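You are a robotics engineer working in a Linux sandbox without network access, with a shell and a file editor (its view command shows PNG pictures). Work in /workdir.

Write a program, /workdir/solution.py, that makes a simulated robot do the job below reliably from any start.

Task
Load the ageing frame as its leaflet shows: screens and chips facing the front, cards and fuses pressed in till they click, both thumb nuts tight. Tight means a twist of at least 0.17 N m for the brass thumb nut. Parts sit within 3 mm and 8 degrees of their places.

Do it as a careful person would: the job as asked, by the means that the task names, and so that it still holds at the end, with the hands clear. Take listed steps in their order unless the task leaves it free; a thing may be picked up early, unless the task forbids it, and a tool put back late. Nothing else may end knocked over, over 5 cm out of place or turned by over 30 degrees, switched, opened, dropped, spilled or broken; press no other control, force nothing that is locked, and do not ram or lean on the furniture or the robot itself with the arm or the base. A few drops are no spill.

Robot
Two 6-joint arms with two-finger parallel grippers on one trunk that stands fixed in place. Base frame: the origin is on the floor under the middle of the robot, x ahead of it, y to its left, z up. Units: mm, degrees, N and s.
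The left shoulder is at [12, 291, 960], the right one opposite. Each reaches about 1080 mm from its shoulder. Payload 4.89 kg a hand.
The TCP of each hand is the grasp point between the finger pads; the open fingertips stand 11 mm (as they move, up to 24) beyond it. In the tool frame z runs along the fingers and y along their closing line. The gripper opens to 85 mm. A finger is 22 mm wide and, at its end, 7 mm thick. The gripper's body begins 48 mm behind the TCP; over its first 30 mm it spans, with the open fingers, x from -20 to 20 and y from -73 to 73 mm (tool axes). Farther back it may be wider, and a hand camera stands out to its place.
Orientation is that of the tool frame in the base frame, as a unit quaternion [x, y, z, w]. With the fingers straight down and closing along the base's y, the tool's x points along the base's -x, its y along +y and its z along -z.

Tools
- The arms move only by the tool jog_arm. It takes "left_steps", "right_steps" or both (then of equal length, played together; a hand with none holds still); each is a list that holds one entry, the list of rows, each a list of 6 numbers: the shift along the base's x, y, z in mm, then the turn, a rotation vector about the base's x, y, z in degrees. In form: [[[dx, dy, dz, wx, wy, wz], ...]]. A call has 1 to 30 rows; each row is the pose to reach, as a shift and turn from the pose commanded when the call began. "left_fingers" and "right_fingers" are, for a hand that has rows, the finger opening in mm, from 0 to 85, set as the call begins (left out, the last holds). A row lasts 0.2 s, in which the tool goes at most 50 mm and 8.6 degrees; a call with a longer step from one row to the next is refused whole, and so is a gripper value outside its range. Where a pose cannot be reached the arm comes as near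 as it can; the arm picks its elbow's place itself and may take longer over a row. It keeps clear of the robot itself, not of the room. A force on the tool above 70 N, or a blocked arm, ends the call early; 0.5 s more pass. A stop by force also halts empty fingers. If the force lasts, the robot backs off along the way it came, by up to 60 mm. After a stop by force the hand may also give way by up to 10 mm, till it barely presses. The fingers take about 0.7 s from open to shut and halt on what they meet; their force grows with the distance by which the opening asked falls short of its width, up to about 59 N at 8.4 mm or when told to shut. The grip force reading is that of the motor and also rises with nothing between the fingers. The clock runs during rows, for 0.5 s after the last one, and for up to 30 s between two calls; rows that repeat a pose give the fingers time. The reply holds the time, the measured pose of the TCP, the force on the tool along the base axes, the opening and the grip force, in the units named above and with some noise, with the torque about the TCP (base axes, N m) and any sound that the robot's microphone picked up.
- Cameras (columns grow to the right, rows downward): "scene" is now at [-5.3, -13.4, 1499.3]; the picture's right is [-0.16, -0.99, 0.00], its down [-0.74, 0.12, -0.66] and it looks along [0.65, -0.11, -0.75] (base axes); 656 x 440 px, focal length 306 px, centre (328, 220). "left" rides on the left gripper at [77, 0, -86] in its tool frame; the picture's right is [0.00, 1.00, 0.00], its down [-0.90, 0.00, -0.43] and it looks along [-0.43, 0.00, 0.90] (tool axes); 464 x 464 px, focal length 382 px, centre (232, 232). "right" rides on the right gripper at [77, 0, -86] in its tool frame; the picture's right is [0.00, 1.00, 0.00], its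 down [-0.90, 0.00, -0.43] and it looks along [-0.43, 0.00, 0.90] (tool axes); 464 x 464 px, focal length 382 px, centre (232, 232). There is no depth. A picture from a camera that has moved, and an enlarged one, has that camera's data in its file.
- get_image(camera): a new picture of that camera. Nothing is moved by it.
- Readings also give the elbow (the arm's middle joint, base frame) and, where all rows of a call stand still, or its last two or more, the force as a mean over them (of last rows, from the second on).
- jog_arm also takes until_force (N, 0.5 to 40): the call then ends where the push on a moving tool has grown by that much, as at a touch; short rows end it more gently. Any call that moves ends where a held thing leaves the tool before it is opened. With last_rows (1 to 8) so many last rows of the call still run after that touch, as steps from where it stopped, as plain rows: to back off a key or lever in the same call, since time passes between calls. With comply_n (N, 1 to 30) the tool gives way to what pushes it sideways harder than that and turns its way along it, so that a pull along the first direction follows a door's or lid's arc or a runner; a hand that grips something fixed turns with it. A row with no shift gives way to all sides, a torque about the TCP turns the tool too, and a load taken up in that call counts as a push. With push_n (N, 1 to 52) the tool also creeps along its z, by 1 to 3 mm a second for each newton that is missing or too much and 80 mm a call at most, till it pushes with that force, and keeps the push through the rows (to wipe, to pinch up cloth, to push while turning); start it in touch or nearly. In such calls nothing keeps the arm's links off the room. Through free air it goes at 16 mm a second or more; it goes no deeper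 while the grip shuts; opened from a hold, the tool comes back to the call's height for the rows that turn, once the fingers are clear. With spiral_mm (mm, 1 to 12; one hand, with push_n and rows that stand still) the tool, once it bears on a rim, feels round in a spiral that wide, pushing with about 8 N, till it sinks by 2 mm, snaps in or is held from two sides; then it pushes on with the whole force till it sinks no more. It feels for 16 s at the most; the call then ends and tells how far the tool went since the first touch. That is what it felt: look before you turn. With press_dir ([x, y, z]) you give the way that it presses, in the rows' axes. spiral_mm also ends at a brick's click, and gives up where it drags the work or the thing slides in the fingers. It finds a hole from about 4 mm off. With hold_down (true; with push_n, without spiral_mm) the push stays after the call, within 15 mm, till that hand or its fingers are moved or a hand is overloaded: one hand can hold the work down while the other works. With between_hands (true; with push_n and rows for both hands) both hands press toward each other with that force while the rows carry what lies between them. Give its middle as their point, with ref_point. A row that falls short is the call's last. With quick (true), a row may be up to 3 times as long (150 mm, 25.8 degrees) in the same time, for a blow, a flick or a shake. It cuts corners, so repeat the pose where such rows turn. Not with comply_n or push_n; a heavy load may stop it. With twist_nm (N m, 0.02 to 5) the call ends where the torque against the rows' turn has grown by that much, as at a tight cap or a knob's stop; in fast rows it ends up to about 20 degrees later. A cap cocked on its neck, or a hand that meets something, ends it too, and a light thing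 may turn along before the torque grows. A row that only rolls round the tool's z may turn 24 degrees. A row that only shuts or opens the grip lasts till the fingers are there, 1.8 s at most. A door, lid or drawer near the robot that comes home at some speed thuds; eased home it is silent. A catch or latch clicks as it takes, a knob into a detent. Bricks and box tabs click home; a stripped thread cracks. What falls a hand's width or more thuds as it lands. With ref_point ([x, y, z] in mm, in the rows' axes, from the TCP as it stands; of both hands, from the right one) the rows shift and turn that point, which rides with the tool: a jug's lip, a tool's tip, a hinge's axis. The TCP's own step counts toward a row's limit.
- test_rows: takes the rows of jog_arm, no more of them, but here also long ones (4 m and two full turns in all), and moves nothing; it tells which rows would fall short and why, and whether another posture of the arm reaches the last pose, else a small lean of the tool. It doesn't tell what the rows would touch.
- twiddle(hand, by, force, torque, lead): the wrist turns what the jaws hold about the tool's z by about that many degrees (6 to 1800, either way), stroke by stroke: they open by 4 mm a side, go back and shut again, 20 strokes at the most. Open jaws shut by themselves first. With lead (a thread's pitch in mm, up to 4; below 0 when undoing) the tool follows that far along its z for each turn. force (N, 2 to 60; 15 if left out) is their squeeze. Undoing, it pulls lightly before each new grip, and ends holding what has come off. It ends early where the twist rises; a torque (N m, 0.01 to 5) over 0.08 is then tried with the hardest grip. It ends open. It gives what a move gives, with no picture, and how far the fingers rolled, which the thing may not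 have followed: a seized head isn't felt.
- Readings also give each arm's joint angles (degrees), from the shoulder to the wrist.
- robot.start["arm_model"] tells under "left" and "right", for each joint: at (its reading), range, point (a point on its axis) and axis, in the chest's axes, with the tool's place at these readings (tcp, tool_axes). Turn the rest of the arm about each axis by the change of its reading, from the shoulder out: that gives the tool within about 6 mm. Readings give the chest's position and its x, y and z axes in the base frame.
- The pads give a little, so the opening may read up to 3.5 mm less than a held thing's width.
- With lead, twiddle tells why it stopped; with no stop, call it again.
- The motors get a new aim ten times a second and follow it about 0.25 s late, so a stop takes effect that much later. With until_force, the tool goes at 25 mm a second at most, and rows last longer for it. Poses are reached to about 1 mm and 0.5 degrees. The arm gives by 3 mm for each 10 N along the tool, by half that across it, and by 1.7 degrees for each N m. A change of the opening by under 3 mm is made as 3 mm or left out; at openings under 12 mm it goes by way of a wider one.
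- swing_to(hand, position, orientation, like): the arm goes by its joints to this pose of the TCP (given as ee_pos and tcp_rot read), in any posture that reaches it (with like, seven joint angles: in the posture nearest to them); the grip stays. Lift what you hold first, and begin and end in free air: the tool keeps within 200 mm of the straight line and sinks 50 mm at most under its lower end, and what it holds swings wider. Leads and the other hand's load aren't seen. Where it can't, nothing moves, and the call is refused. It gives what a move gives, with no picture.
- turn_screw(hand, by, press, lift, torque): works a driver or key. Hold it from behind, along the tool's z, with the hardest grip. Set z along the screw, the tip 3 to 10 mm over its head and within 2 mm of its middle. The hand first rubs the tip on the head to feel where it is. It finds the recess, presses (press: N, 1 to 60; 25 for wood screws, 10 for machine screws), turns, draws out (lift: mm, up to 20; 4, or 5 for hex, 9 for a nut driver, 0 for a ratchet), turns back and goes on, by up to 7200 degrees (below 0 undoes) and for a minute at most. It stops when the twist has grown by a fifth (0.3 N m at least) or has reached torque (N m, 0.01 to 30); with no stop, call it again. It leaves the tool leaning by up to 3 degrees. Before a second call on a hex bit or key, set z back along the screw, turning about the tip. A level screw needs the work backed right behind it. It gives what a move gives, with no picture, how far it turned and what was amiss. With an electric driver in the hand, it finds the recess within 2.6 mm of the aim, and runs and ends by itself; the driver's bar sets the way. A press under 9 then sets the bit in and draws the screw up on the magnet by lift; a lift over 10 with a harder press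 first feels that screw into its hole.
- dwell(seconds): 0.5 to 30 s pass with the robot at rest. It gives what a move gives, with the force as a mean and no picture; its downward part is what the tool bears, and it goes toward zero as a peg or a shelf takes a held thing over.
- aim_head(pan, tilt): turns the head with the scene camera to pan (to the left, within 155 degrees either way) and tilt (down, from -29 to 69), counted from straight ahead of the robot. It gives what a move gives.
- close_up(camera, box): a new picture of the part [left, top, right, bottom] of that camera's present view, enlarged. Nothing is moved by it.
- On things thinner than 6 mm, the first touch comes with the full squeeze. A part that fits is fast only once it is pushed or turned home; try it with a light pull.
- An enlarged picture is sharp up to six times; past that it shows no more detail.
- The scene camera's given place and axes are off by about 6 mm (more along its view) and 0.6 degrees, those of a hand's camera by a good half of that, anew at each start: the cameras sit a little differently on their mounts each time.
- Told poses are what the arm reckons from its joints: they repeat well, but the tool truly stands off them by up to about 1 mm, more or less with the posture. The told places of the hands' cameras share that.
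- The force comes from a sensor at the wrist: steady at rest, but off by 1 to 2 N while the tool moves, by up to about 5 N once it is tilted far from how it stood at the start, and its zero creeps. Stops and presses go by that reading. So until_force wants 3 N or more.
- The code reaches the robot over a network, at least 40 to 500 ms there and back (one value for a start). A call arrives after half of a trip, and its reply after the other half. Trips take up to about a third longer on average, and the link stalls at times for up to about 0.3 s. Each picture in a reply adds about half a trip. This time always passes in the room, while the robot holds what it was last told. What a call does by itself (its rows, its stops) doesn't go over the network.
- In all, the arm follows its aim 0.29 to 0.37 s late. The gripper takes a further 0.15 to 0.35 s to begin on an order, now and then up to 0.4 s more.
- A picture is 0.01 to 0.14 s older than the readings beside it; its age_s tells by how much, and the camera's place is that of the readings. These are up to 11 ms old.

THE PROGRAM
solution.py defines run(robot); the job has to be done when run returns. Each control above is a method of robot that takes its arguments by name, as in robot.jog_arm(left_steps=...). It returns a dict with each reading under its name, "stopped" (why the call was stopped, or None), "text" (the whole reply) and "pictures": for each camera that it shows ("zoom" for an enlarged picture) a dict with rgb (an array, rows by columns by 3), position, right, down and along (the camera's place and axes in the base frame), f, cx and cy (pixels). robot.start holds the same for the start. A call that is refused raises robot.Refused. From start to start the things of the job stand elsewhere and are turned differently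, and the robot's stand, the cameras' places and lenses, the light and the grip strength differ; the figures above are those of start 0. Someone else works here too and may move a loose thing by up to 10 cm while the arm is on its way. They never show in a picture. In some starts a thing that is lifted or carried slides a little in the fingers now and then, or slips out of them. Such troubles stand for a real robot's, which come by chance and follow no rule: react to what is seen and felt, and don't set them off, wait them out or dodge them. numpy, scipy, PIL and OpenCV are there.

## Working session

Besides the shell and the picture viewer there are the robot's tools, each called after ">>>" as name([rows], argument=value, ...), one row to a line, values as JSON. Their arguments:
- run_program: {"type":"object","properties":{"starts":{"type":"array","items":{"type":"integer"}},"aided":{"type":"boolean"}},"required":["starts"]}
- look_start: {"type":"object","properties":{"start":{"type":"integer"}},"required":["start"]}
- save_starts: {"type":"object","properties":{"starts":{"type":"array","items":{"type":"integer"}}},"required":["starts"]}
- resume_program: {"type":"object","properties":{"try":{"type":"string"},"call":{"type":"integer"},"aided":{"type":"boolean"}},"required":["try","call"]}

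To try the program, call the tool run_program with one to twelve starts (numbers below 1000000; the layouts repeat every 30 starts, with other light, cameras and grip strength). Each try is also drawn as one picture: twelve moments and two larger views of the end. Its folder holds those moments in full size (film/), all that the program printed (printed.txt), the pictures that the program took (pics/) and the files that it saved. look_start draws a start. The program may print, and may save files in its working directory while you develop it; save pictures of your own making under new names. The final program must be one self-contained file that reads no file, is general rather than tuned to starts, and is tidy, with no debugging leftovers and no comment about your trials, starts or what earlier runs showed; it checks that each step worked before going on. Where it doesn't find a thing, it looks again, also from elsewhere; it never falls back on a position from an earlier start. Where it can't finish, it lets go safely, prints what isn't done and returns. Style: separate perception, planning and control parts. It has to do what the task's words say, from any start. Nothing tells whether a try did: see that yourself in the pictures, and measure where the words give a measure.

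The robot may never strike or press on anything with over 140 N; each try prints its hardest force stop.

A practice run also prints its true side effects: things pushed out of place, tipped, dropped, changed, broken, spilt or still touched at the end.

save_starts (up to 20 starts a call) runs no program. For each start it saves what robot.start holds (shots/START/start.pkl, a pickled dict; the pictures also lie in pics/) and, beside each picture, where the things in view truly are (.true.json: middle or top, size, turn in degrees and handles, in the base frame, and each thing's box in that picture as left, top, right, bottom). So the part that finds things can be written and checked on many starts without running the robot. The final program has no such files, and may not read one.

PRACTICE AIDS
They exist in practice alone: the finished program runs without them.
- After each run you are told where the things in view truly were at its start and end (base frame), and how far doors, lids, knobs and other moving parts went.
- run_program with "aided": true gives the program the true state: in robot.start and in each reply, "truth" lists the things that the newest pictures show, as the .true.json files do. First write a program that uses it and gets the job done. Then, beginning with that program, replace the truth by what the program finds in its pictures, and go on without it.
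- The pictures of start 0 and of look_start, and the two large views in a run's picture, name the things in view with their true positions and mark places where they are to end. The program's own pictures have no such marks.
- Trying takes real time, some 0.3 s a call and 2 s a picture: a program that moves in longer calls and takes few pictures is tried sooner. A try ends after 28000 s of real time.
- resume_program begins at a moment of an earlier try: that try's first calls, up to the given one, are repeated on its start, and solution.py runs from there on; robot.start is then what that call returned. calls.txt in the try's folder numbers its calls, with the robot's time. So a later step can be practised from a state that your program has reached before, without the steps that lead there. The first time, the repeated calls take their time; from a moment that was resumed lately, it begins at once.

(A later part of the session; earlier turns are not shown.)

```bash
cd /workdir && cat src/30_outline.py src/40_finding.py
```

```text
# ======================================================================================================
# Perception
# ======================================================================================================

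HUES = {"red": (0.0, 11.0), "brown": (21.0, 9.5), "brass": (41.0, 9.0),
        "green": (134.0, 30.0), "blue": (-138.0, 22.0), "purple": (-85.0, 26.0)}
EDGE_STEP = 0.15


def white_balanced(rgb):
    """Scales the colour channels so that the greyish parts of the picture are grey."""
    pixels = rgb[::4, ::4].reshape(-1, 3)
    level, gain = pixels.mean(1), np.ones(3, np.float32)
    for limit in (0.25, 0.12):
        greyish = (np.ptp(pixels * gain, axis=1) < limit * (level + 10)) & (level > 40) & (level < 235)
        if greyish.sum() > 100:
            gain = pixels[greyish].mean() / pixels[greyish].mean(0)
    return rgb * gain


def cue_image(rgb, name):
    """Picture that is high on things of one colour, or on light or dark things."""
    if name in ("light", "dark"):
        return np.log(rgb.mean(2) + 10) * (1 if name == "light" else -1)
    red, green, blue = np.moveaxis(rgb, 2, 0)
    a, b = red - (green + blue) / 2, 0.866 * (green - blue)
    hue, width = HUES[name]
    strength = np.clip((np.hypot(a, b) / (rgb.max(2) + 12) - 0.06) / 0.28, 0, 1)
    return strength * np.exp(-(wrapped(np.degrees(np.arctan2(b, a)) - hue) / width) ** 4)


def stitched(pictures):
    """One picture from enlarged parts of a camera's view; the first is the top left, the last the bottom right."""
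    first, last = pictures[0], pictures[-1]
    size = np.round(np.add(np.shape(last["rgb"])[1::-1], (first["cx"] - last["cx"], first["cy"] - last["cy"])))
    rgb = np.zeros((int(size[1]), int(size[0]), 3), np.uint8)
    for part in pictures:
        grow = first["f"] / part["f"]
        onto = np.array([[grow, 0, first["cx"] - 0.5 - grow * (part["cx"] - 0.5)],
                         [0, grow, first["cy"] - 0.5 - grow * (part["cy"] - 0.5)]])
        left, top = np.maximum(np.round(onto[:, 2]), 0).astype(int)
        rgb[top:, left:] = cv2.warpAffine(np.asarray(part["rgb"], np.uint8), onto, rgb.shape[1::-1],
                                          borderMode=cv2.BORDER_REPLICATE)[top:, left:]
    return dict(first, rgb=rgb)


class View:
    """A picture with its camera: x to the picture's right, y down, z along the line of sight.

    mount and bias correct the camera's told place, in its own axes and in the base's; blind holds boxes
    round the robot, which may be in the way.
    """

    def __init__(self, picture, mount=None, blind=(), bias=None):
        self.rgb = white_balanced(cv2.GaussianBlur(np.asarray(picture["rgb"], np.float32), (0, 0), 0.8))
        axes = np.column_stack([picture[name] for name in ("right", "down", "along")])
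        self.told = np.eye(4)
        self.told[:3, :3] = Rotation.from_matrix(axes).as_matrix()
        self.told[:3, 3] = picture["position"]
        if bias is not None:
            self.told = bias @ self.told
        self.pose = self.told if mount is None else self.told @ mount
        self.f = float(picture["f"])
        self.centre = np.array([picture["cx"], picture["cy"]], float)
        self.size = np.array(self.rgb.shape[1::-1])
        self.blind = list(blind)
        self.cues = {}

    @property
    def eye(self):
        return self.pose[:3, 3]

    def project(self, points, pose=None):
        """Pixel coordinates, with the middle of the first pixel at (0, 0)."""
        pose = self.pose if pose is None else pose
        local = (np.asarray(points, float) - pose[:3, 3]) @ pose[:3, :3]
        return self.centre - 0.5 + self.f * local[..., :2] / np.maximum(local[..., 2:], 1.0)

    def on_plane(self, pixels, height):
        """Where the rays of these pixels meet a level plane."""
        slopes = (np.asarray(pixels, float) + 0.5 - self.centre) / self.f
        rays = np.concatenate([slopes, np.ones(slopes.shape[:-1] + (1,))], -1) @ self.pose[:3, :3].T
        return self.eye + rays * (height - self.eye[2]) / np.minimum(rays[..., 2:], -1e-3)

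    def scale_at(self, point):
        """Pixels per mm at a point."""
        return self.f / max(float((point - self.eye) @ self.pose[:3, 2]), 1.0)

    def shows(self, pixels, margin=2.0):
        return np.all((pixels > margin) & (pixels < self.size - 1 - margin), -1)

    def sees(self, points, hiding=()):
        """Which points lie in the picture with nothing in front of them."""
        return (self.shows(self.project(points), 4.0) & ~blocked(self.eye, points, self.blind, 1.0)
                & ~blocked(self.eye, points, hiding))

    def blind_spots(self, height):
        """Mask of the pixels where the robot hides a level plane."""
        if "blind" not in self.cues:
            columns, rows = np.meshgrid(*(np.arange(2, size, 4) for size in self.size))
            points = self.on_plane(np.column_stack([columns.ravel(), rows.ravel()]), height)
            mask = blocked(self.eye, points, self.blind, 1.0).reshape(rows.shape).astype(np.uint8)
            self.cues["blind"] = cv2.resize(mask, tuple(self.size), interpolation=cv2.INTER_NEAREST) > 0
        return self.cues["blind"]

    def cue(self, name):
        if name not in self.cues:
            self.cues[name] = cue_image(self.rgb, name).astype(np.float32)
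        return self.cues[name]

    def hull(self, solid):
        """Corners of a convex solid's outline, as indices and as pixels."""
        pixels = self.project(solid)
        order = cv2.convexHull(pixels.astype(np.float32), returnPoints=False).ravel()
        return order, pixels[order]

    def silhouette(self, solids):
        mask = np.zeros(self.rgb.shape[:2], np.uint8)
        for solid in solids:
            corners = np.clip(self.hull(solid)[1], -4000, 4000)
            cv2.fillConvexPoly(mask, np.round(corners * 16).astype(np.int32), 1, shift=4)
        return mask > 0


def sample(image, pixels):
    return ndimage.map_coordinates(image, [pixels[..., 1], pixels[..., 0]], order=1, mode="nearest")


def outward_normals(corners):
    sides = np.roll(corners, -1, 0) - corners
    normals = np.column_stack([sides[:, 1], -sides[:, 0]])
    return normals / np.maximum(np.linalg.norm(normals, axis=1, keepdims=True), 1e-9)


def within(corners, pixels, margin):
    normals = outward_normals(corners)
    return np.all(pixels @ normals.T - np.sum(corners * normals, 1) < margin, 1)


def outline_samples(view, solids, spacing=4.0):
    """Points on the joint outline of convex solids, the outline's normal at each in the picture, and its edge's number."""
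    hulls = [view.hull(solid) for solid in solids]
    points, directions, edges = [np.zeros((0, 3))], [np.zeros((0, 2))], [np.zeros(0, int)]
    for k, (order, corners) in enumerate(hulls):
        following, normals = np.roll(np.arange(len(order)), -1), outward_normals(corners)
        spans = np.linalg.norm(corners[following] - corners, axis=1)
        if cv2.contourArea(corners.astype(np.float32)) < spans.sum():
            continue
        counts = np.clip(np.round(spans / spacing), 1, 60).astype(int) * (spans > 1.0)
        side = np.repeat(np.arange(len(order)), counts)
        share = np.concatenate([(np.arange(n) + 0.5) / max(n, 1) for n in counts])[:, None]
        along = (1 - share) * solids[k][order[side]] + share * solids[k][order[following[side]]]
        outside = view.project(along) + 1.5 * normals[side]
        keep = np.ones(len(side), bool)
        for j, (_, other) in enumerate(hulls):
            if j != k:
                keep &= ~within(other, outside, 0.5)
        points.append(along[keep])
        directions.append(normals[side][keep])
        edges.append(100 * k + side[keep])
    return np.concatenate(points), np.concatenate(directions), np.concatenate(edges)


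def steepest_fall(profiles, offsets, weights):
    """Offset and size of the steepest fall in each profile; the offsets lie half a pixel apart."""
    fall = profiles[:, :-4] - profiles[:, 4:]
    best = np.argmax(fall[:, 1:-1] * weights[3:-3], 1) + 1
    rows = np.arange(len(best))
    before, peak, after = fall[rows, best - 1], fall[rows, best], fall[rows, best + 1]
    fraction = np.clip(0.5 * (before - after) / np.minimum(before - 2 * peak + after, -1e-6), -1, 1)
    return offsets[2:-2][best] + 0.5 * fraction, peak


def find_edges(view, cue, pixels, normals, reach):
    """Looks along each normal for the place where the cue falls. Gives its offset and whether it is clear."""
    across = normals[:, None, ::-1] * (1, -1)

    def profiles(image, middles, offsets):
        lines = middles[:, None] + offsets[None, :, None] * normals[:, None]
        return sum(sample(image, lines + k * across) for k in (-1.2, 0.0, 1.2)) / 3

    offsets = np.arange(-reach - 2.0, reach + 2.01, 0.5)
    levels = profiles(view.cue(cue), pixels, offsets)
    rough, fall = steepest_fall(np.minimum(2 * levels, 1) if cue in HUES else levels, offsets,
                                np.exp(-0.5 * (offsets / (reach + 1.0)) ** 2))
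    offsets = np.arange(-3.5, 3.51, 0.5)
    colours = np.stack([profiles(view.rgb[..., c], pixels + rough[:, None] * normals, offsets)
                        for c in range(3)], -1)
    contrast = colours[:, :4].mean(1) - colours[:, -4:].mean(1)
    fine, _ = steepest_fall(np.einsum("nkc,nc->nk", colours, contrast), offsets, np.ones(len(offsets)))
    return rough + fine, fall > EDGE_STEP


class Fit:
    """Result of an outline fit: its values and pose, the share of the outline that was found, and how much was sought.

    merit weighs what was found against what wasn't, to choose between fits.
    """

    def __init__(self, values, pose, support=0.0, count=0):
        self.values, self.pose, self.support, self.count = values, pose, support, count
        self.merit = -0.35 * count


def fit_outline(views, model, pose_at, spread, reaches, hiding=(), camera=None, start=None, per_edge=60):
    """Moves a model till its outline lies on the edges in the pictures.

    model(eye) gives the convex solids to look for, by cue, from an eye in the model's own frame.
    pose_at(values) gives its pose, and camera(values, view) that of a camera which depends on the values too.
    spread is how far each value may lie from 0; reaches are the search ranges in mm, one for each round.
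    However long an edge is, it counts for no more than per_edge points.
    """
    spread = np.asarray(spread, float)
    values, fit = np.zeros(len(spread)) if start is None else start, None
    for reach in reaches:
        pose, marks, shares, sought = pose_at(values), [], [np.zeros(0)], 0
        for view in views:
            if camera:
                view.pose = camera(values, view)
            for cue, solids in model(carry(inverse(pose), view.eye)).items():
                points, normals, edges = outline_samples(view, carried(pose, solids))
                seen = view.sees(points, hiding)
                if not seen.any():
                    continue
                points, normals, edges = points[seen], normals[seen], edges[seen]
                share = np.minimum(per_edge / np.bincount(edges)[edges], 1.0)
                pixels, scale = view.project(points), view.scale_at(points.mean(0))
                offsets, clear = find_edges(view, cue, pixels, normals, max(reach * scale, 2.0))
                targets = np.sum(pixels * normals, 1) + offsets
                marks.append((view, carry(inverse(pose), points[clear]), normals[clear], targets[clear], scale))
                shares.append(share[clear])
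                sought += share.sum()
        shares = np.concatenate(shares)
        if len(shares) < 10:
            return Fit(values, pose, 0.0, sought)

        def misses(trial):
            moved = pose_at(trial)
            return np.concatenate([
                (np.sum(view.project(carry(moved, own), camera(trial, view) if camera else None) * normals, 1)
                 - targets) / scale for view, own, normals, targets, scale in marks])

        tolerance = max(0.25 * reach, 0.2)
        miss = misses(values)
        slopes = np.column_stack([(misses(values + 0.01 * unit) - miss) / 0.01 for unit in np.eye(len(values))])
        for _ in range(4):
            weights = shares / (1 + (miss / tolerance) ** 2) / (4 * tolerance) ** 2
            values = values - np.linalg.solve(slopes.T @ (slopes * weights[:, None]) + np.diag(spread ** -2.0),
                                              slopes.T @ (weights * miss) + values / spread ** 2)
            miss = misses(values)
        fit = Fit(values, pose_at(values), float(shares @ (np.abs(miss) < 0.7)) / sought, sought)
        fit.merit = float(shares @ np.exp(-0.5 * (miss / 0.45) ** 2)) - 0.35 * sought
    if camera:
        for view in views:
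            view.pose = camera(values, view)
    return fit
def from_above(views, points):
    """Brightness at a grid of points on a plane, as the mean over the views that show each."""
    total, weight = np.zeros(points.shape[:2]), np.full(points.shape[:2], 1e-3)
    for view in views:
        pixels = view.project(points).astype(np.float32)
        open_sight = (~view.blind_spots(points[0, 0, 2])).astype(np.float32)
        seen = cv2.remap(open_sight, pixels, None, cv2.INTER_LINEAR)
        total += seen * cv2.remap(view.cue("light") - np.median(view.cue("light")), pixels, None, cv2.INTER_LINEAR)
        weight += seen
    return (total / weight).astype(np.float32)


def find_frame(views, centre, radius, yaws, cell):
    """Rough pose of the frame: matches its white top and black sockets in the view from above."""
    def cells(half):
        return np.arange(-half, half + 0.1, cell)

    xs, ys = np.meshgrid(cells(FRAME_HALF[0] + 12), cells(FRAME_HALF[1] + 12))
    template = np.where((abs(xs) < FRAME_HALF[0]) & (abs(ys) < FRAME_HALF[1]), 0.0, -0.7)
    for socket in SOCKETS:
        low, high = socket.min(0), socket.max(0)
        template[(xs > low[0]) & (xs < high[0]) & (ys > low[1]) & (ys < high[1])] = -1.5
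    template = cv2.GaussianBlur(template.astype(np.float32), (0, 0), 1.0)
    xs, ys = np.meshgrid(cells(FRAME_HALF[0] + 12 + radius), cells(FRAME_HALF[1] + 12 + radius))
    grid = np.stack([xs, ys, np.full(xs.shape, 3.0)], -1)
    best_score, best_pose = -1.0, None
    for yaw in yaws:
        pose = placed(centre, yaw)
        matches = cv2.matchTemplate(from_above(views, carry(pose, grid)), template, cv2.TM_CCOEFF_NORMED)
        _, score, _, (column, row) = cv2.minMaxLoc(matches)
        if score > best_score:
            best_score, best_pose = score, pose @ shift(column * cell - radius, row * cell - radius)
    return best_pose, best_score


def calibrate_on_frame(views, frame, frame_spread, mount_spread, hiding, mount_shift=(0, 0, 0)):
    """Fits the frame's pose, and the error of a camera's told place, to the sockets' outlines."""
    fit = fit_outline(views, lambda eye: {"dark": SOCKETS}, lambda values: frame @ placed(values[:3], values[3]),
                      np.r_[frame_spread, np.repeat(mount_spread, 3)], (7, 5, 4, 3, 2, 1, 1), hiding,
                      lambda values, view: view.told @ nudge(values[4:]), np.r_[np.zeros(4), mount_shift, np.zeros(3)])
    return fit, nudge(fit.values[4:])


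def fuse_rack_candidates(view, bench, cell=2.0):
    """Rough poses of what looks like the fuses' rack, a narrow white plate square to the frame; the likeliest first."""
    low, high = bench.AREA.min(0), bench.AREA.max(0)
    xs, ys = np.meshgrid(np.arange(low[0], high[0], cell), np.arange(low[1], 150, cell))
    above = from_above([view], carry(bench.ground, np.stack([xs, ys, np.full(xs.shape, RACK_FLOOR)], -1)))
    half_x, half_y = FUSE_RACK[0].max(0)[:2]

    def at(image, offset):
        return ndimage.shift(image, -offset[1::-1] / cell, order=1, mode="nearest")

    def step(outward, distance, span):
        fall = np.clip(at(above, -3 * outward) - at(above, 3 * outward), -0.25, 0.25)
        window = np.where(outward[:2] == 0, int(span / cell) | 1, 1)
        return at(cv2.blur(fall, tuple(window.tolist())), outward * distance)

    scores = (np.minimum(step(X, half_x, 2 * half_y), step(-X, half_x, 2 * half_y))
              + 0.25 * (step(Y, half_y, 2 * half_x) + step(-Y, half_y, 2 * half_x)))
    scores[(abs(xs) < FRAME_HALF[0] + half_x) & (abs(ys) < FRAME_HALF[1] + half_y)] = 0
    peaks = np.argwhere((scores == ndimage.maximum_filter(scores, int(50 / cell))) & (scores > 0.08))
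    found = []
    for peak in map(tuple, peaks):
        fit = refine_fuse_rack([view], bench.ground @ shift(xs[peak], ys[peak]), bench.obstacles())
        purple = sample(view.cue("purple"), view.project(carry(fit.pose, box(range(-40, 41, 2), range(-90, 91, 2), [8]))))
        found.append((scores[peak] + 0.3 * fit.support + min(5 * purple.mean(), 0.1), fit.pose))
        log('rack candidate', bench.local(fit.pose[:3, 3]), scores[peak], fit.support, purple.mean())  #dev
    return [pose for _, pose in sorted(found, key=lambda each: -each[0])[:4]]


def refine_fuse_rack(views, rack, hiding):
    return fit_outline(views, lambda eye: {"light": FUSE_RACK}, lambda values: rack @ placed((*values[:2], 0), values[2]),
                       (3, 3, 0.3), (4, 3, 2, 1), hiding)


def find_leaflet(view, bench):
    """Pose of the leaflet that stands behind the frame, by the step in brightness along its lower edges."""
    half, lean = LEAFLET_WIDTH / 2, turn(X * -LEAFLET_LEAN)
    edges = [(np.linspace((-half, 0, 0), (half, 0, 0), 30), Z)]
    edges += [(np.linspace((side * half, 0, 5), (side * half, 0, 70), 8), -side * X) for side in (-1, 1)]
    offsets = box(np.arange(-150, 150, 4.0), np.arange(130, 330, 3.0), [0]) @ bench.ground[:3, :3].T
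    best_score, best_pose = 0.0, None
    for yaw in np.arange(-9, 9.1, 1.5):
        pose, score = bench.ground @ turn(Z * yaw), 0.0
        for points, inward in edges:
            inside, outside = (sample(view.cue("light"), view.project(offsets[:, None] + carry(pose @ lean, each)))
                               for each in (points + 3.5 * inward, points - 3.5 * inward))
            score = score + np.clip(inside - outside, -0.3, 0.3).mean(1) * (1.0 if inward is Z else 0.4)
        if score.max() > best_score:
            best_score, best_pose = score.max(), shift(*offsets[score.argmax()]) @ pose
    log('leaflet', bench.local(best_pose[:3, 3]), yaw_of(best_pose), best_score)  #dev
    return best_pose if best_score > 0.2 else None


def stands_in_holder(kind, pose):
    return (kind in HOLDERS or kind is FUSE) and tilt_of(pose) < 30


def match_part(view, kind, evidence, anchor, stances, bench):
    """Best place for a part round a pixel. evidence is 1 on its colour, -1 off it and 0 where hidden."""
    best_score, best_pose = -1.0, None
    for stance in stances:
        rise = carry(stance, kind.middle)[2]
        spot = view.on_plane(anchor, bench.height + rise)
        if not stands_in_holder(kind, stance):
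            spot = view.on_plane(anchor, bench.support(spot) + rise)
        pose = shift(*(spot - carry(stance, kind.middle))) @ stance
        outlines = [view.hull(solid)[1] for solid in carried(pose, kind.coloured)]
        low, high = np.concatenate(outlines).min(0), np.concatenate(outlines).max(0)
        coarse = max(1, int(length(high - low) / 70))
        border = max(2, int(2.5 * view.scale_at(spot) / coarse))
        corner = np.floor(low / coarse).astype(int) - border
        body = np.zeros(np.ceil(high / coarse).astype(int)[::-1] + border + 1 - corner[::-1], np.uint8)
        for k, outline in enumerate(outlines):
            cv2.fillConvexPoly(body, np.round(((outline + 0.5) / coarse - 0.5 - corner) * 16).astype(np.int32), 1,
                               shift=4)
            if k < len(kind.badge):
                badge = body.copy()
        ring = cv2.dilate(body, np.ones((2 * border + 1,) * 2, np.uint8)) - body
        template = (badge / max(badge.sum(), 1) - 0.4 * ring / max(ring.sum(), 1)).astype(np.float32)
        slack = int(0.6 * max(body.shape))
        to_window = np.array([[1 / coarse, 0, 0.5 / coarse - 0.5 - corner[0] + slack],
                              [0, 1 / coarse, 0.5 / coarse - 0.5 - corner[1] + slack]])
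        window = cv2.warpAffine(evidence, to_window, (body.shape[1] + 2 * slack, body.shape[0] + 2 * slack))
        _, score, _, peak = cv2.minMaxLoc(cv2.matchTemplate(window, template, cv2.TM_CCORR))
        if score / 1.4 > best_score:
            found = view.on_plane(anchor + (np.array(peak) - slack) * coarse, spot[2])
            best_score, best_pose = score / 1.4, shift(*(found - spot)) @ pose
    return best_pose, best_score


def find_parts(view, kind, bench, known):
    """Rough poses of the parts of one kind that a picture shows besides the known solids, with their scores."""
    hidden = view.blind_spots(bench.height) | ndimage.binary_dilation(view.silhouette(known), iterations=2)
    colour = (view.cue(kind.cue) > 0.5) & ~hidden
    evidence = np.where(hidden, 0, np.where(colour, 1, -1)).astype(np.float32)
    sides = np.sort(np.ptp(np.concatenate(kind.badge), axis=0))
    face = sides[2] * sides[1]
    labels = ndimage.label(colour)[0]
    blobs = [np.argwhere(labels[window] == k + 1)[:, ::-1] + (window[1].start, window[0].start)
             for k, window in enumerate(ndimage.find_objects(labels))]
    found = []
    for pixels in sorted(blobs, key=len, reverse=True)[:40]:
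        for _ in range(kind.count):
            pixels = pixels[evidence[pixels[:, 1], pixels[:, 0]] > 0]
            if len(pixels) < 10:
                break
            anchor = pixels[np.argmin(np.linalg.norm(pixels - pixels.mean(0), axis=1))].astype(float)
            spot = view.on_plane(anchor, bench.height + kind.middle[2])
            area = len(pixels) / view.scale_at(spot) ** 2
            if not 0.15 * face < area < 16 * face or not bench.is_work_area(view, spot):
                break
            pose, score = match_part(view, kind, evidence, anchor, bench.stances(kind, spot), bench)
            if score < 0.5:
                break
            found.append((pose, score))
            evidence[cv2.dilate(view.silhouette(carried(pose, kind.coloured)).astype(np.uint8), np.ones((3, 3))) > 0] = 0
    return found


def refine_part(views, kind, pose, pivot, spread, hiding=(), reaches=(5, 3, 2, 1, 1), **options):
    """Fits a part's exact pose. spread is the doubt about its shift and turn along the pivot's axes."""
    in_pivot = inverse(pivot) @ pose
    return fit_outline(views, kind.model, lambda values: pivot @ nudge(values) @ in_pivot, spread, reaches,
                       list(hiding) + (carried(pose, kind.plain) if kind in (CRADLE, FUSE) else []), **options)


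def brightness(view, points):
    seen = view.sees(points)
    return float(np.median(sample(view.cue("light"), view.project(points[seen])))) if seen.any() else np.nan


def facing(view, kind, pose):
    """How well a picture shows what tells a part's ends apart: a cradle's dark post, a fuse's two blades."""
    levels = [brightness(view, carry(pose, filling(solid))) for solid in kind.plain]
    if kind is CRADLE:
        return -levels[0]
    between = brightness(view, carry(pose, filling(block(0, 0, 2, 0.8, (0, 6)))))
    beyond = [brightness(view, carry(pose @ shift(z=-8), filling(solid))) for solid in kind.plain]
    return min(abs(level - between) + abs(level - other) for level, other in zip(levels, beyond))


def resting_pose(views, kind, rough, hiding):
    """Exact pose of a part that rests somewhere, with its ends told apart. Two views also give its slant."""
    upright = tilt_of(rough) < 45
    spread = (5, 5, 0.2, 0.2, 0.2, 6) if upright else (5, 5, 0.5, 3, 3, 8)
    if kind in (PATTERN_CARD, DRIVER_CARD, DISPLAY) and upright:
        spread = (5, 5, 0.2, 2.5, 0.5, 1.5)
    if len(views) > 1:
        spread = (5, 5, 3, 10, 10, 8)
    options = [rough]
    if kind is CRADLE:
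        options.append(rough @ turn(Z * 180))
    if kind is FUSE and not upright:
        options.append(rough @ shift(*kind.middle) @ turn(Y * 180) @ shift(*-kind.middle))
    pivot = placed(carry(rough, kind.middle), yaw_of(rough))
    fits = [refine_part(views, kind, option, pivot, spread, hiding) for option in options]
    if len(fits) > 1:
        lead = np.nansum([facing(view, kind, fits[1].pose) - facing(view, kind, fits[0].pose) for view in views])
        log('facing', kind.name, lead, fits[0].support, fits[1].support)  #dev
        if lead + fits[1].support - fits[0].support > 0:
            return fits[1]
    return fits[0]


def held_pose(views, kind, tool, held, width, hiding):
    """Pose of a part between the pads: about where it was taken, unless it shows to have slid in their plane.

    views are the hand's picture and the scene's. Each camera's place is corrected a little along with it.
    """
    pivot, pose = tool @ shift(z=tip_reach(width) - 5), tool @ held
    places = [view.pose for view in views]

    def camera(values, view):
        k = views.index(view)
        return places[k] @ shift(*values[6 + 2 * k:8 + 2 * k])

    def fitted(spread, reaches, start=(0, 0, 0)):
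        spread = np.r_[spread, 0.4, 0.1, 0.45, 0.45]
        fit = refine_part(views, kind, pose, pivot, spread, hiding, reaches, camera=camera, per_edge=12,
                          start=np.r_[start[0], 0, start[1], 0, start[2], np.zeros(5)])
        fit.merit -= 2 * np.sum((fit.values / spread) ** 2)
        return fit

    best = taken = fitted((0.3, 0.05, 0.3, 1.0, 0.6, 0.4), (1.5, 1, 1))
    slid = max((fitted((1.5, 0.05, 3.5, 1.0, 4.0, 0.4), (3, 2, 1, 1), start)
                for start in itertools.product((0, 3, -3), (0, 4, 8, -3), (0, 8, -8))), key=lambda fit: fit.merit)
    log('  as taken', taken.values, taken.support, taken.count, taken.merit)  #dev
    log('  slid', slid.values, slid.support, slid.count, slid.merit)  #dev
    if slid.merit > taken.merit + 4:
        best = slid
    for view in views:
        view.pose = camera(best.values, view)
    return best


def sits_at(place, pose):
    """Whether a part's pose is within the job's tolerance of its place."""
    off = step_between(place, pose)
    return length(off[:3]) < 3.0 and length(off[3:]) < 7.0


def frame_as_seen(view, frame, hiding):
    """The frame's pose by the sockets in one picture, which cancels that camera's errors."""
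    pivot = placed(view.on_plane(view.size / 2, frame[2, 3]), yaw_of(frame))
    in_pivot = inverse(pivot) @ frame
    return fit_outline([view], lambda eye: {"dark": SOCKETS},
                       lambda values: pivot @ placed((*values[:2], 0), values[2]) @ in_pivot, (1, 1, 0.2), (2, 1, 1), hiding)
```

```bash
cd /workdir && cat src/45_bench.py src/50_kinematics.py src/52_grips.py src/55_routes.py
```

```text
class Thing:
    """One part, where it was last seen. views are close pictures of it there; failed lists grips that went wrong."""

    def __init__(self, kind, pose, score=1.0):
        self.kind, self.pose, self.score = kind, pose, score
        self.fitted = False
        self.studied = False
        self.views = []
        self.failed = []

    @property
    def middle(self):
        return carry(self.pose, self.kind.middle)

    @property
    def lies(self):
        return tilt_of(self.pose) > 30

    def solids(self):
        return carried(self.pose, self.kind.bulk)


def surroundings(thing, margin):
    """Points that span a part with a margin round it."""
    points = np.concatenate(thing.solids())
    return np.concatenate([points + margin * step for step in (X, -X, Y, -Y)])


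class Bench:
    """What is known of the bench: the frame, the racks, the leaflet and the parts.

    ROOM is the bench's top and the wall behind it. AREA is where parts are looked for, round the frame. The hands stay high over the bench to its right,
    which belongs to another kit, and over the whole of its back as long as the leaflet's place isn't known.
    """

    AREA = np.array([(-430, -240, 0), (320, -240, 0), (320, 440, 0), (-430, 440, 0)], float)
    NEIGHBOUR = [box((325, 900), (-260, 440), (0, 170)), box((280, 900), (190, 440), (0, 300))]
    BACK = [box((-260, 280), (180, 440), (0, 300))]
    ROOM = [block(0, 0, 3000, 3000, (-40, 0)), box((-1500, 1500), (440, 540), (0, 1500))]

    def __init__(self, frame):
        self.frame = frame
        self.things, self.holders = [], []
        self.fuse_rack = self.leaflet = None
        self.last_loss = frame[:3, 3]
        self.surveyed = False

    @property
    def ground(self):
        """The frame's pose, let down onto the bench."""
        return self.frame @ shift(z=-FRAME_HEIGHT)

    @property
    def height(self):
        return self.frame[2, 3] - FRAME_HEIGHT

    def local(self, point):
        return carry(inverse(self.frame), point)

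    def racks(self):
        solids = [solid for kind, pose in self.holders for solid in carried(pose, HOLDERS[kind])]
        return solids + ([] if self.fuse_rack is None else carried(self.fuse_rack, FUSE_RACK))

    def obstacles(self, but=(), unknown=False):
        """Boxes round everything but these things; with unknown, also round the places to stay out of."""
        solids = carried(self.ground, self.ROOM) + carried(self.frame, [FRAME_BODY] + SOCKETS + STUDS + PEGS) + self.racks()
        if self.leaflet is not None:
            solids += carried(self.leaflet, LEAFLET)
        if unknown:
            solids += carried(self.ground, self.NEIGHBOUR + (self.BACK if self.leaflet is None else []))
        return solids + [solid for thing in self.things if thing not in but for solid in thing.solids()]

    def support(self, point):
        """Height of the bench, the frame or the rack's plate under a point."""
        plates = [carry(pose, HOLDERS[kind][0]) for kind, pose in self.holders] + [carry(self.frame, FRAME_BODY)]
        if self.fuse_rack is not None:
            plates.append(carry(self.fuse_rack, FUSE_RACK[0]))
        middles, axes, halves = box_frames(plates)
        under = np.all(np.abs(np.einsum("nkc,nc->nk", axes, point - middles))[:, :2] < halves[:, :2], 1)
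        return float(np.max((middles + halves)[under, 2], initial=self.height))

    def is_work_area(self, view, point):
        """Whether a point lies on the kit's part of the bench, and isn't seen as a picture on the leaflet."""
        place = self.local(point)[:2]
        hiding = carried(self.ground, self.BACK) if self.leaflet is None else carried(self.leaflet, LEAFLET[:1])
        return (np.all((place > self.AREA[0, :2]) & (place < self.AREA[2, :2]))
                and not blocked(view.eye, point[None], hiding)[0])

    def stances(self, kind, point):
        """Ways in which a part may rest near a point, as poses over the surface that bears it."""
        square = turn(Z * yaw_of(self.frame))
        if kind in HOLDERS:
            return [square @ shift(z=RACK_FLOOR)]
        if kind is NUT:
            return [np.eye(4)]
        step = {BAR: 2.0, CRADLE: 6.0, FUSE: 12.0}[kind]
        spins = [square @ turn(Z * yaw) for yaw in np.arange(0, kind.period, step)]
        if kind is not FUSE:
            return spins
        lying = [spin @ shift(z=2.6) @ turn(X * 90.0) for spin in spins]
        at_holder = self.fuse_rack is None or any(
            length((carry(self.fuse_rack, (0, y, 0)) - point)[:2]) < 12 for y in FUSE_HOLDERS)
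        return lying + ([square @ shift(z=FUSE_IN_HOLDER)] if at_holder else [])

    def laid_flat(self, kind, pose):
        """A lying part's pose, laid flat on what is under its middle."""
        middle, normal = carry(pose, kind.middle), pose[:3, 1] * np.sign(pose[2, 1])
        height = self.support(middle) + np.ptp(kind.bulk[0][:, 1]) / 2
        level = Rotation.align_vectors([Z], [normal])[0].as_rotvec(degrees=True)
        return shift(*middle[:2], height) @ turn(level) @ shift(*-middle) @ pose

    def settled(self, kind, pose):
        """A part's pose, laid flat if it nearly lies so."""
        if kind is not FUSE or abs(pose[2, 1]) < np.cos(np.radians(8)):
            return pose
        flat = self.laid_flat(kind, pose)
        return flat if length(carry(flat, kind.middle) - carry(pose, kind.middle)) < 1.5 else pose

    def loose(self, kind):
        return [thing for thing in self.things if thing.kind is kind and not thing.fitted]

    def missing(self):
        return [kind for kind in KINDS if sum(thing.kind is kind for thing in self.things) < kind.count]

    def lose(self, thing):
        self.things.remove(thing)
        self.last_loss, self.surveyed = thing.middle, False

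    def agreement(self, view, thing):
        """What share of a part is in sight, and on what share of that its colour shows."""
        points = carry(thing.pose, thing.kind.spots)
        seen = view.sees(points, self.obstacles([thing]))
        if thing.kind is DISPLAY and abs(carry(inverse(thing.pose), view.eye)[1]) < 0.12 * length(view.eye - points[0]):
            seen[:] = False
        shown = sample(view.cue(thing.kind.cue), view.project(points[seen])) > 0.4
        return float(seen.mean()), float(shown.sum() / max(len(shown), 1))

    def update(self, view, kinds=KINDS):
        """Takes in what a picture shows of the loose parts: drops those that are gone, and adds new ones."""
        for kind in kinds:
            for thing in self.loose(kind):
                in_sight, shown = self.agreement(view, thing)
                if in_sight > 0.3 and shown < 0.4:
                    log('gone', kind.name, self.local(thing.middle), in_sight, shown)  #dev
                    self.lose(thing)
            missing = kind.count - sum(thing.kind is kind for thing in self.things)
            if missing <= 0:
                continue
            known = [solid for thing in self.things if thing.kind.cue == kind.cue
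                     for solid in carried(thing.pose, thing.kind.coloured)]
            found = []
            for rough, score in find_parts(view, kind, self, known):
                fit = resting_pose([view], kind, rough, self.obstacles())
                found.append(Thing(kind, self.settled(kind, fit.pose) if fit.support > 0.3 else rough, score + fit.support))
                log('found', kind.name, self.local(found[-1].middle), yaw_of(fit.pose), tilt_of(fit.pose), 'score', score, fit.support)  #dev
            self.things += [thing for thing in sorted(found, key=lambda each: -each.score) if thing.score > 1.1][:missing]
        for thing in self.things:
            if not any(length(pose[:3, 3] - thing.pose[:3, 3]) < 15 for _, pose in self.holders):
                self.note_holder(thing)

    def note_holder(self, thing):
        """Notes the piece of rack that a card or a display stands in."""
        if thing.kind in HOLDERS and not thing.lies and thing.pose[2, 3] < self.height + 2 * RACK_FLOOR:
            pose = placed(thing.pose[:3, 3], yaw_of(self.frame))
            self.holders = [each for each in self.holders if length(each[1][:3, 3] - pose[:3, 3]) > 15]
            self.holders.append((thing.kind, pose))
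# ======================================================================================================
# Planning
# ======================================================================================================

class Chain:
    """An arm's kinematics, from the model that the robot gives at its start."""

    ELBOW_RESERVE, END_RESERVE = 9.0, 7.0

    def __init__(self, start, side):
        model = start["arm_model"][side]
        chest = np.eye(4)
        chest[:3, :3], chest[:3, 3] = np.array(start["chest axes"]).T, start["chest position"]
        self.used = [k for k, (low, high) in enumerate(model["range"]) if high > low]
        self.home = np.array(model["at"])[self.used]
        self.limits = np.array(model["range"])[self.used]
        self.points = carry(chest, np.array(model["point"])[self.used])
        self.axes = np.array(model["axis"])[self.used] @ chest[:3, :3].T
        self.axes /= np.linalg.norm(self.axes, axis=1, keepdims=True)
        self.crosses = [np.cross(np.eye(3), axis) for axis in self.axes]
        tool = shift(*model["tcp"])
        tool[:3, :3] = Rotation.from_matrix(np.array(model["tool_axes"]).T).as_matrix()
        self.tool = chest @ tool

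    def forward(self, joints):
        """The tool's pose, and each joint's point and axis."""
        pose, link, points, axes = np.eye(4), np.eye(4), [], []
        for point, axis, cross, angle in zip(self.points, self.axes, self.crosses, np.radians(joints - self.home)):
            points.append(pose[:3, :3] @ point + pose[:3, 3])
            axes.append(pose[:3, :3] @ axis)
            link[:3, :3] = np.eye(3) + np.sin(angle) * cross + (1 - np.cos(angle)) * cross @ cross
            link[:3, 3] = point - link[:3, :3] @ point
            pose = pose @ link
        return pose @ self.tool, np.array(points), np.array(axes)

    def solids(self, joints):
        """Boxes round the arm's links from the shoulder to the wrist."""
        _, points, axes = self.forward(joints)
        elbow = points[2] + axes[2] * ((points[1] - points[2]) @ axes[2])
        return [strut(points[1], elbow, 62), strut(points[2], points[3], 48),
                strut(points[3], points[4], 48), strut(points[4], points[5], 46)]

    def bearing(self, point):
        return float(np.degrees(np.arctan2(*(point - self.points[0])[1::-1])))

    def solve(self, target, relaxed=False):
        """Joint angles for a pose in the arm's usual posture, or None if it isn't comfortably in reach."""
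        reserve = 0.3 if relaxed else 1.0
        wrist = carry(target, (0, 0, -242))
        if length(wrist - self.points[0]) > 960:
            return None
        joints = self.home.copy()
        joints[0] += self.axes[0, 2] * (self.bearing(wrist) - self.bearing(self.tool[:3, 3]))
        relative = inverse(self.forward(joints)[0]) @ target
        roll = np.degrees(np.arctan2(relative[1, 0] - relative[0, 1], relative[0, 0] + relative[1, 1]))
        joints[5] += roll * np.sign(self.axes[5] @ self.tool[:3, 2])
        for _ in range(30):
            pose, points, axes = self.forward(joints)
            miss = step_between(pose, target) * (1, 1, 1, 4, 4, 4)
            if length(miss) < 0.3:
                joints[5] = wrapped(joints[5])
                room = np.minimum(joints - self.limits[:, 0], self.limits[:, 1] - joints)
                usual = room[2] > reserve * self.ELBOW_RESERVE and abs(joints[4] - 90) < 80 - 10 * reserve
                return joints if usual and room.min() > reserve * self.END_RESERVE else None
            slopes = np.hstack([np.radians(np.cross(axes, pose[:3, 3] - points)), 4 * axes]).T
            change = np.linalg.solve(slopes.T @ slopes + 0.003 * np.eye(6), slopes.T @ miss)
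            joints += change * min(1.0, 25 / np.abs(change).max())
            joints[2] = max(joints[2], 3.0)
        return None
class Grip:
    """A way to hold a part: pose is the tool's pose in the part's frame.

    The fingers close on point, along the part's y when spin is 0, and reach past it by bite. A lean
    above 0 raises the camera's side; aside moves the pads toward the camera. play is the room at each pad
    before the fingers close. With by_touch, the fingertips feel for the surface that the part lies on.
    """

    def __init__(self, point, spin, lean, bite, width, play=5.0, cost=0.0, aside=0.0, by_touch=False):
        self.pose = (shift(*point) @ turn(Z * spin) @ turn(Y * lean) @ FINGERS_DOWN
                     @ shift(aside, 0, bite - tip_reach(width)))
        self.width, self.opening, self.cost, self.by_touch = width, width + 2 * play, cost, by_touch
        self.label = (tuple(point), spin, lean, play)  #dev


FACES, EDGES = (0, 180), (90, -90)
LEANS = (0, 10, -10, 20, -20, 28, -28, 35, -35, 42, -42)


def flat_grips(width, depth, height, leans, play, cost):
    """Grips by the edges of a part that lies on a face: the fingertips reach down to depth below its middle plane.

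    At a lean of 90 the tool stands square on the face; otherwise a corner of each pad holds the part, at height.
    Below 45 the same grip can then hold the part upright.
    """
    grips = []
    for spin, lean in itertools.product(EDGES, leans):
        under = -depth * np.sign(spin) * np.sign(lean)
        aside = 0.0 if abs(lean) == 90 else -11.0 * np.sign(lean) * np.sign(90 - abs(lean))
        grips.append(Grip((0, under, height), spin, lean, 0, width, play, cost, aside, True))
    return grips


def card_grips(width):
    return ([Grip((0, 0, 39), spin, lean, 8, 8, 4.5) for spin in FACES for lean in LEANS]
            + [Grip((0, 0, 28), spin, lean, 9, width, 4, 3.0) for spin in EDGES for lean in LEANS])


GRIPS = {
    PATTERN_CARD: card_grips(52.0),
    DRIVER_CARD: card_grips(34.0),
    FUSE: ([Grip((0, 0, 14), spin, lean, 4.5 - abs(lean) / 9, 5, 4) for spin in FACES for lean in LEANS[:5]]
           + [Grip((0, 0, 14), spin, lean, 4.5 - abs(lean) / 9, 19, 3, 1.0) for spin in EDGES for lean in LEANS[:7]]
           + flat_grips(19, 1.8, 14.5, (-35, -40), 3, 0.0)
           + flat_grips(19, 1.8, 13, (90, -90), 3, 0.0)
           + flat_grips(19, 1.8, 13, (-50, -60, 60, -75, 75, 105, -105, 120, -120, 135), 3, 0.5)
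           + flat_grips(19, 0.8, 13, (90, -90, -60, 60, 120, -120), 2, 5.0)),
    BAR: [Grip((x, 0, 1), spin, 0, 0, 16, 5, abs(x) / 20) for spin in FACES for x in (0, 30, -30, 60, -60)],
    NUT: [Grip((0, 0, 4.5), spin, 0, 0, 23, 5) for spin in range(0, 360, 30)],
    CRADLE: ([Grip((x, 0, 9), spin, lean, 6.5 - abs(lean) / 6, 20, 4, abs(x) / 20)
              for spin in FACES for x in (0, -25) for lean in LEANS[:7]]
             + [Grip((40, -6.25, 42), spin, lean, 8, 14, 4, 4.0) for spin in EDGES for lean in LEANS[:7]]
             + [Grip((40, -6.25, 42), spin, lean, 8, 7.5, 5, 6.0) for spin in FACES for lean in LEANS[:7]]),
    DISPLAY: [Grip((2, 0, 38), spin, lean, 8, 2.3, 5.5, spin / 60) for spin in FACES for lean in LEANS[:7]],
}


def hover_pose(tool, distance=55.0):
    """Pose short of a grip, from which the hand's camera has the part in its middle."""
    return tool @ shift(z=-distance)


def viewpoint(chain, camera_seat, point, yaw, lean, distance):
    """Pose of a tool whose camera looks at a point from a distance. It leans toward the arm's shoulder."""
    outward = np.radians(chain.bearing(point))
    attitude = turn(np.array([np.sin(outward), -np.cos(outward), 0]) * lean) @ turn(Z * yaw) @ FINGERS_DOWN
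    return shift(*point) @ attitude @ shift(*-carry(camera_seat, Z * distance))


def over(tool, height):
    """Pose from which the open fingers come down on a grip: above it, in the plane of the pads."""
    upward = Z - tool[:3, 1] * tool[2, 1]
    return shift(*upward * height / length(upward)) @ tool
def paced(poses, stride):
    """Rows along the straight stretches between poses, none longer than the stride or than the arm can turn."""
    steps = [step_between(start, end) for start, end in zip(poses, poses[1:])]
    ends = np.cumsum([0.0] + [max(length(step[:3]) / stride, length(step[3:]) / 8.0, 1e-6) for step in steps])
    rows = []
    for mark in np.linspace(0, ends[-1], int(np.ceil(ends[-1])) + 1)[1:]:
        k = min(int(np.searchsorted(ends, mark)), len(steps)) - 1
        rows.append(stepped(poses[k], steps[k] * (mark - ends[k]) / (ends[k + 1] - ends[k])))
    return rows


def raised(pose, height):
    return shift(z=height) @ pose


def find_route(chain, start, end, carrying, obstacles, margin=15.0):
    """The way up, across and down from start to end, as low as the tool's boxes stay clear, or None."""
    def lifted(pose, level):
        rise = max(level - pose[2, 3], 0.0)
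        inward = (chain.points[0] - pose[:3, 3]) * (1, 1, 0)
        for share in (0.0, 0.4, 1.0):
            via = shift(*(Z * rise + share * rise * inward / length(inward))) @ pose
            joints = chain.solve(via, relaxed=True)
            if joints is not None:
                return via, joints
        return None, None

    tightest = min(margin / 2, *(clearance(carried(pose, carrying), obstacles) - 1.0 for pose in (start, end)))
    levels = min(start[2, 3], end[2, 3]) + np.array([0, 12, 25, 38, 55, 80, 120, 170, 230, 300])
    for needed, level in itertools.product((margin, tightest), levels):
        (up, first), (over, last) = lifted(start, level), lifted(end, level)
        if up is None or over is None:
            continue
        count = int(max(length(up[:3, 3] - over[:3, 3]) / 15, np.abs(last - first).max() / 6)) + 1
        joints = np.linspace(first, last, count + 1)
        across = [up] + [chain.forward(each)[0] for each in joints[1:-1]] + [over]
        if all(clearance(carried(pose, carrying) + chain.solids(each), obstacles) >= needed
               for pose, each in zip(across, joints)):
            return [start, up], across, [over, end]
    return None
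```

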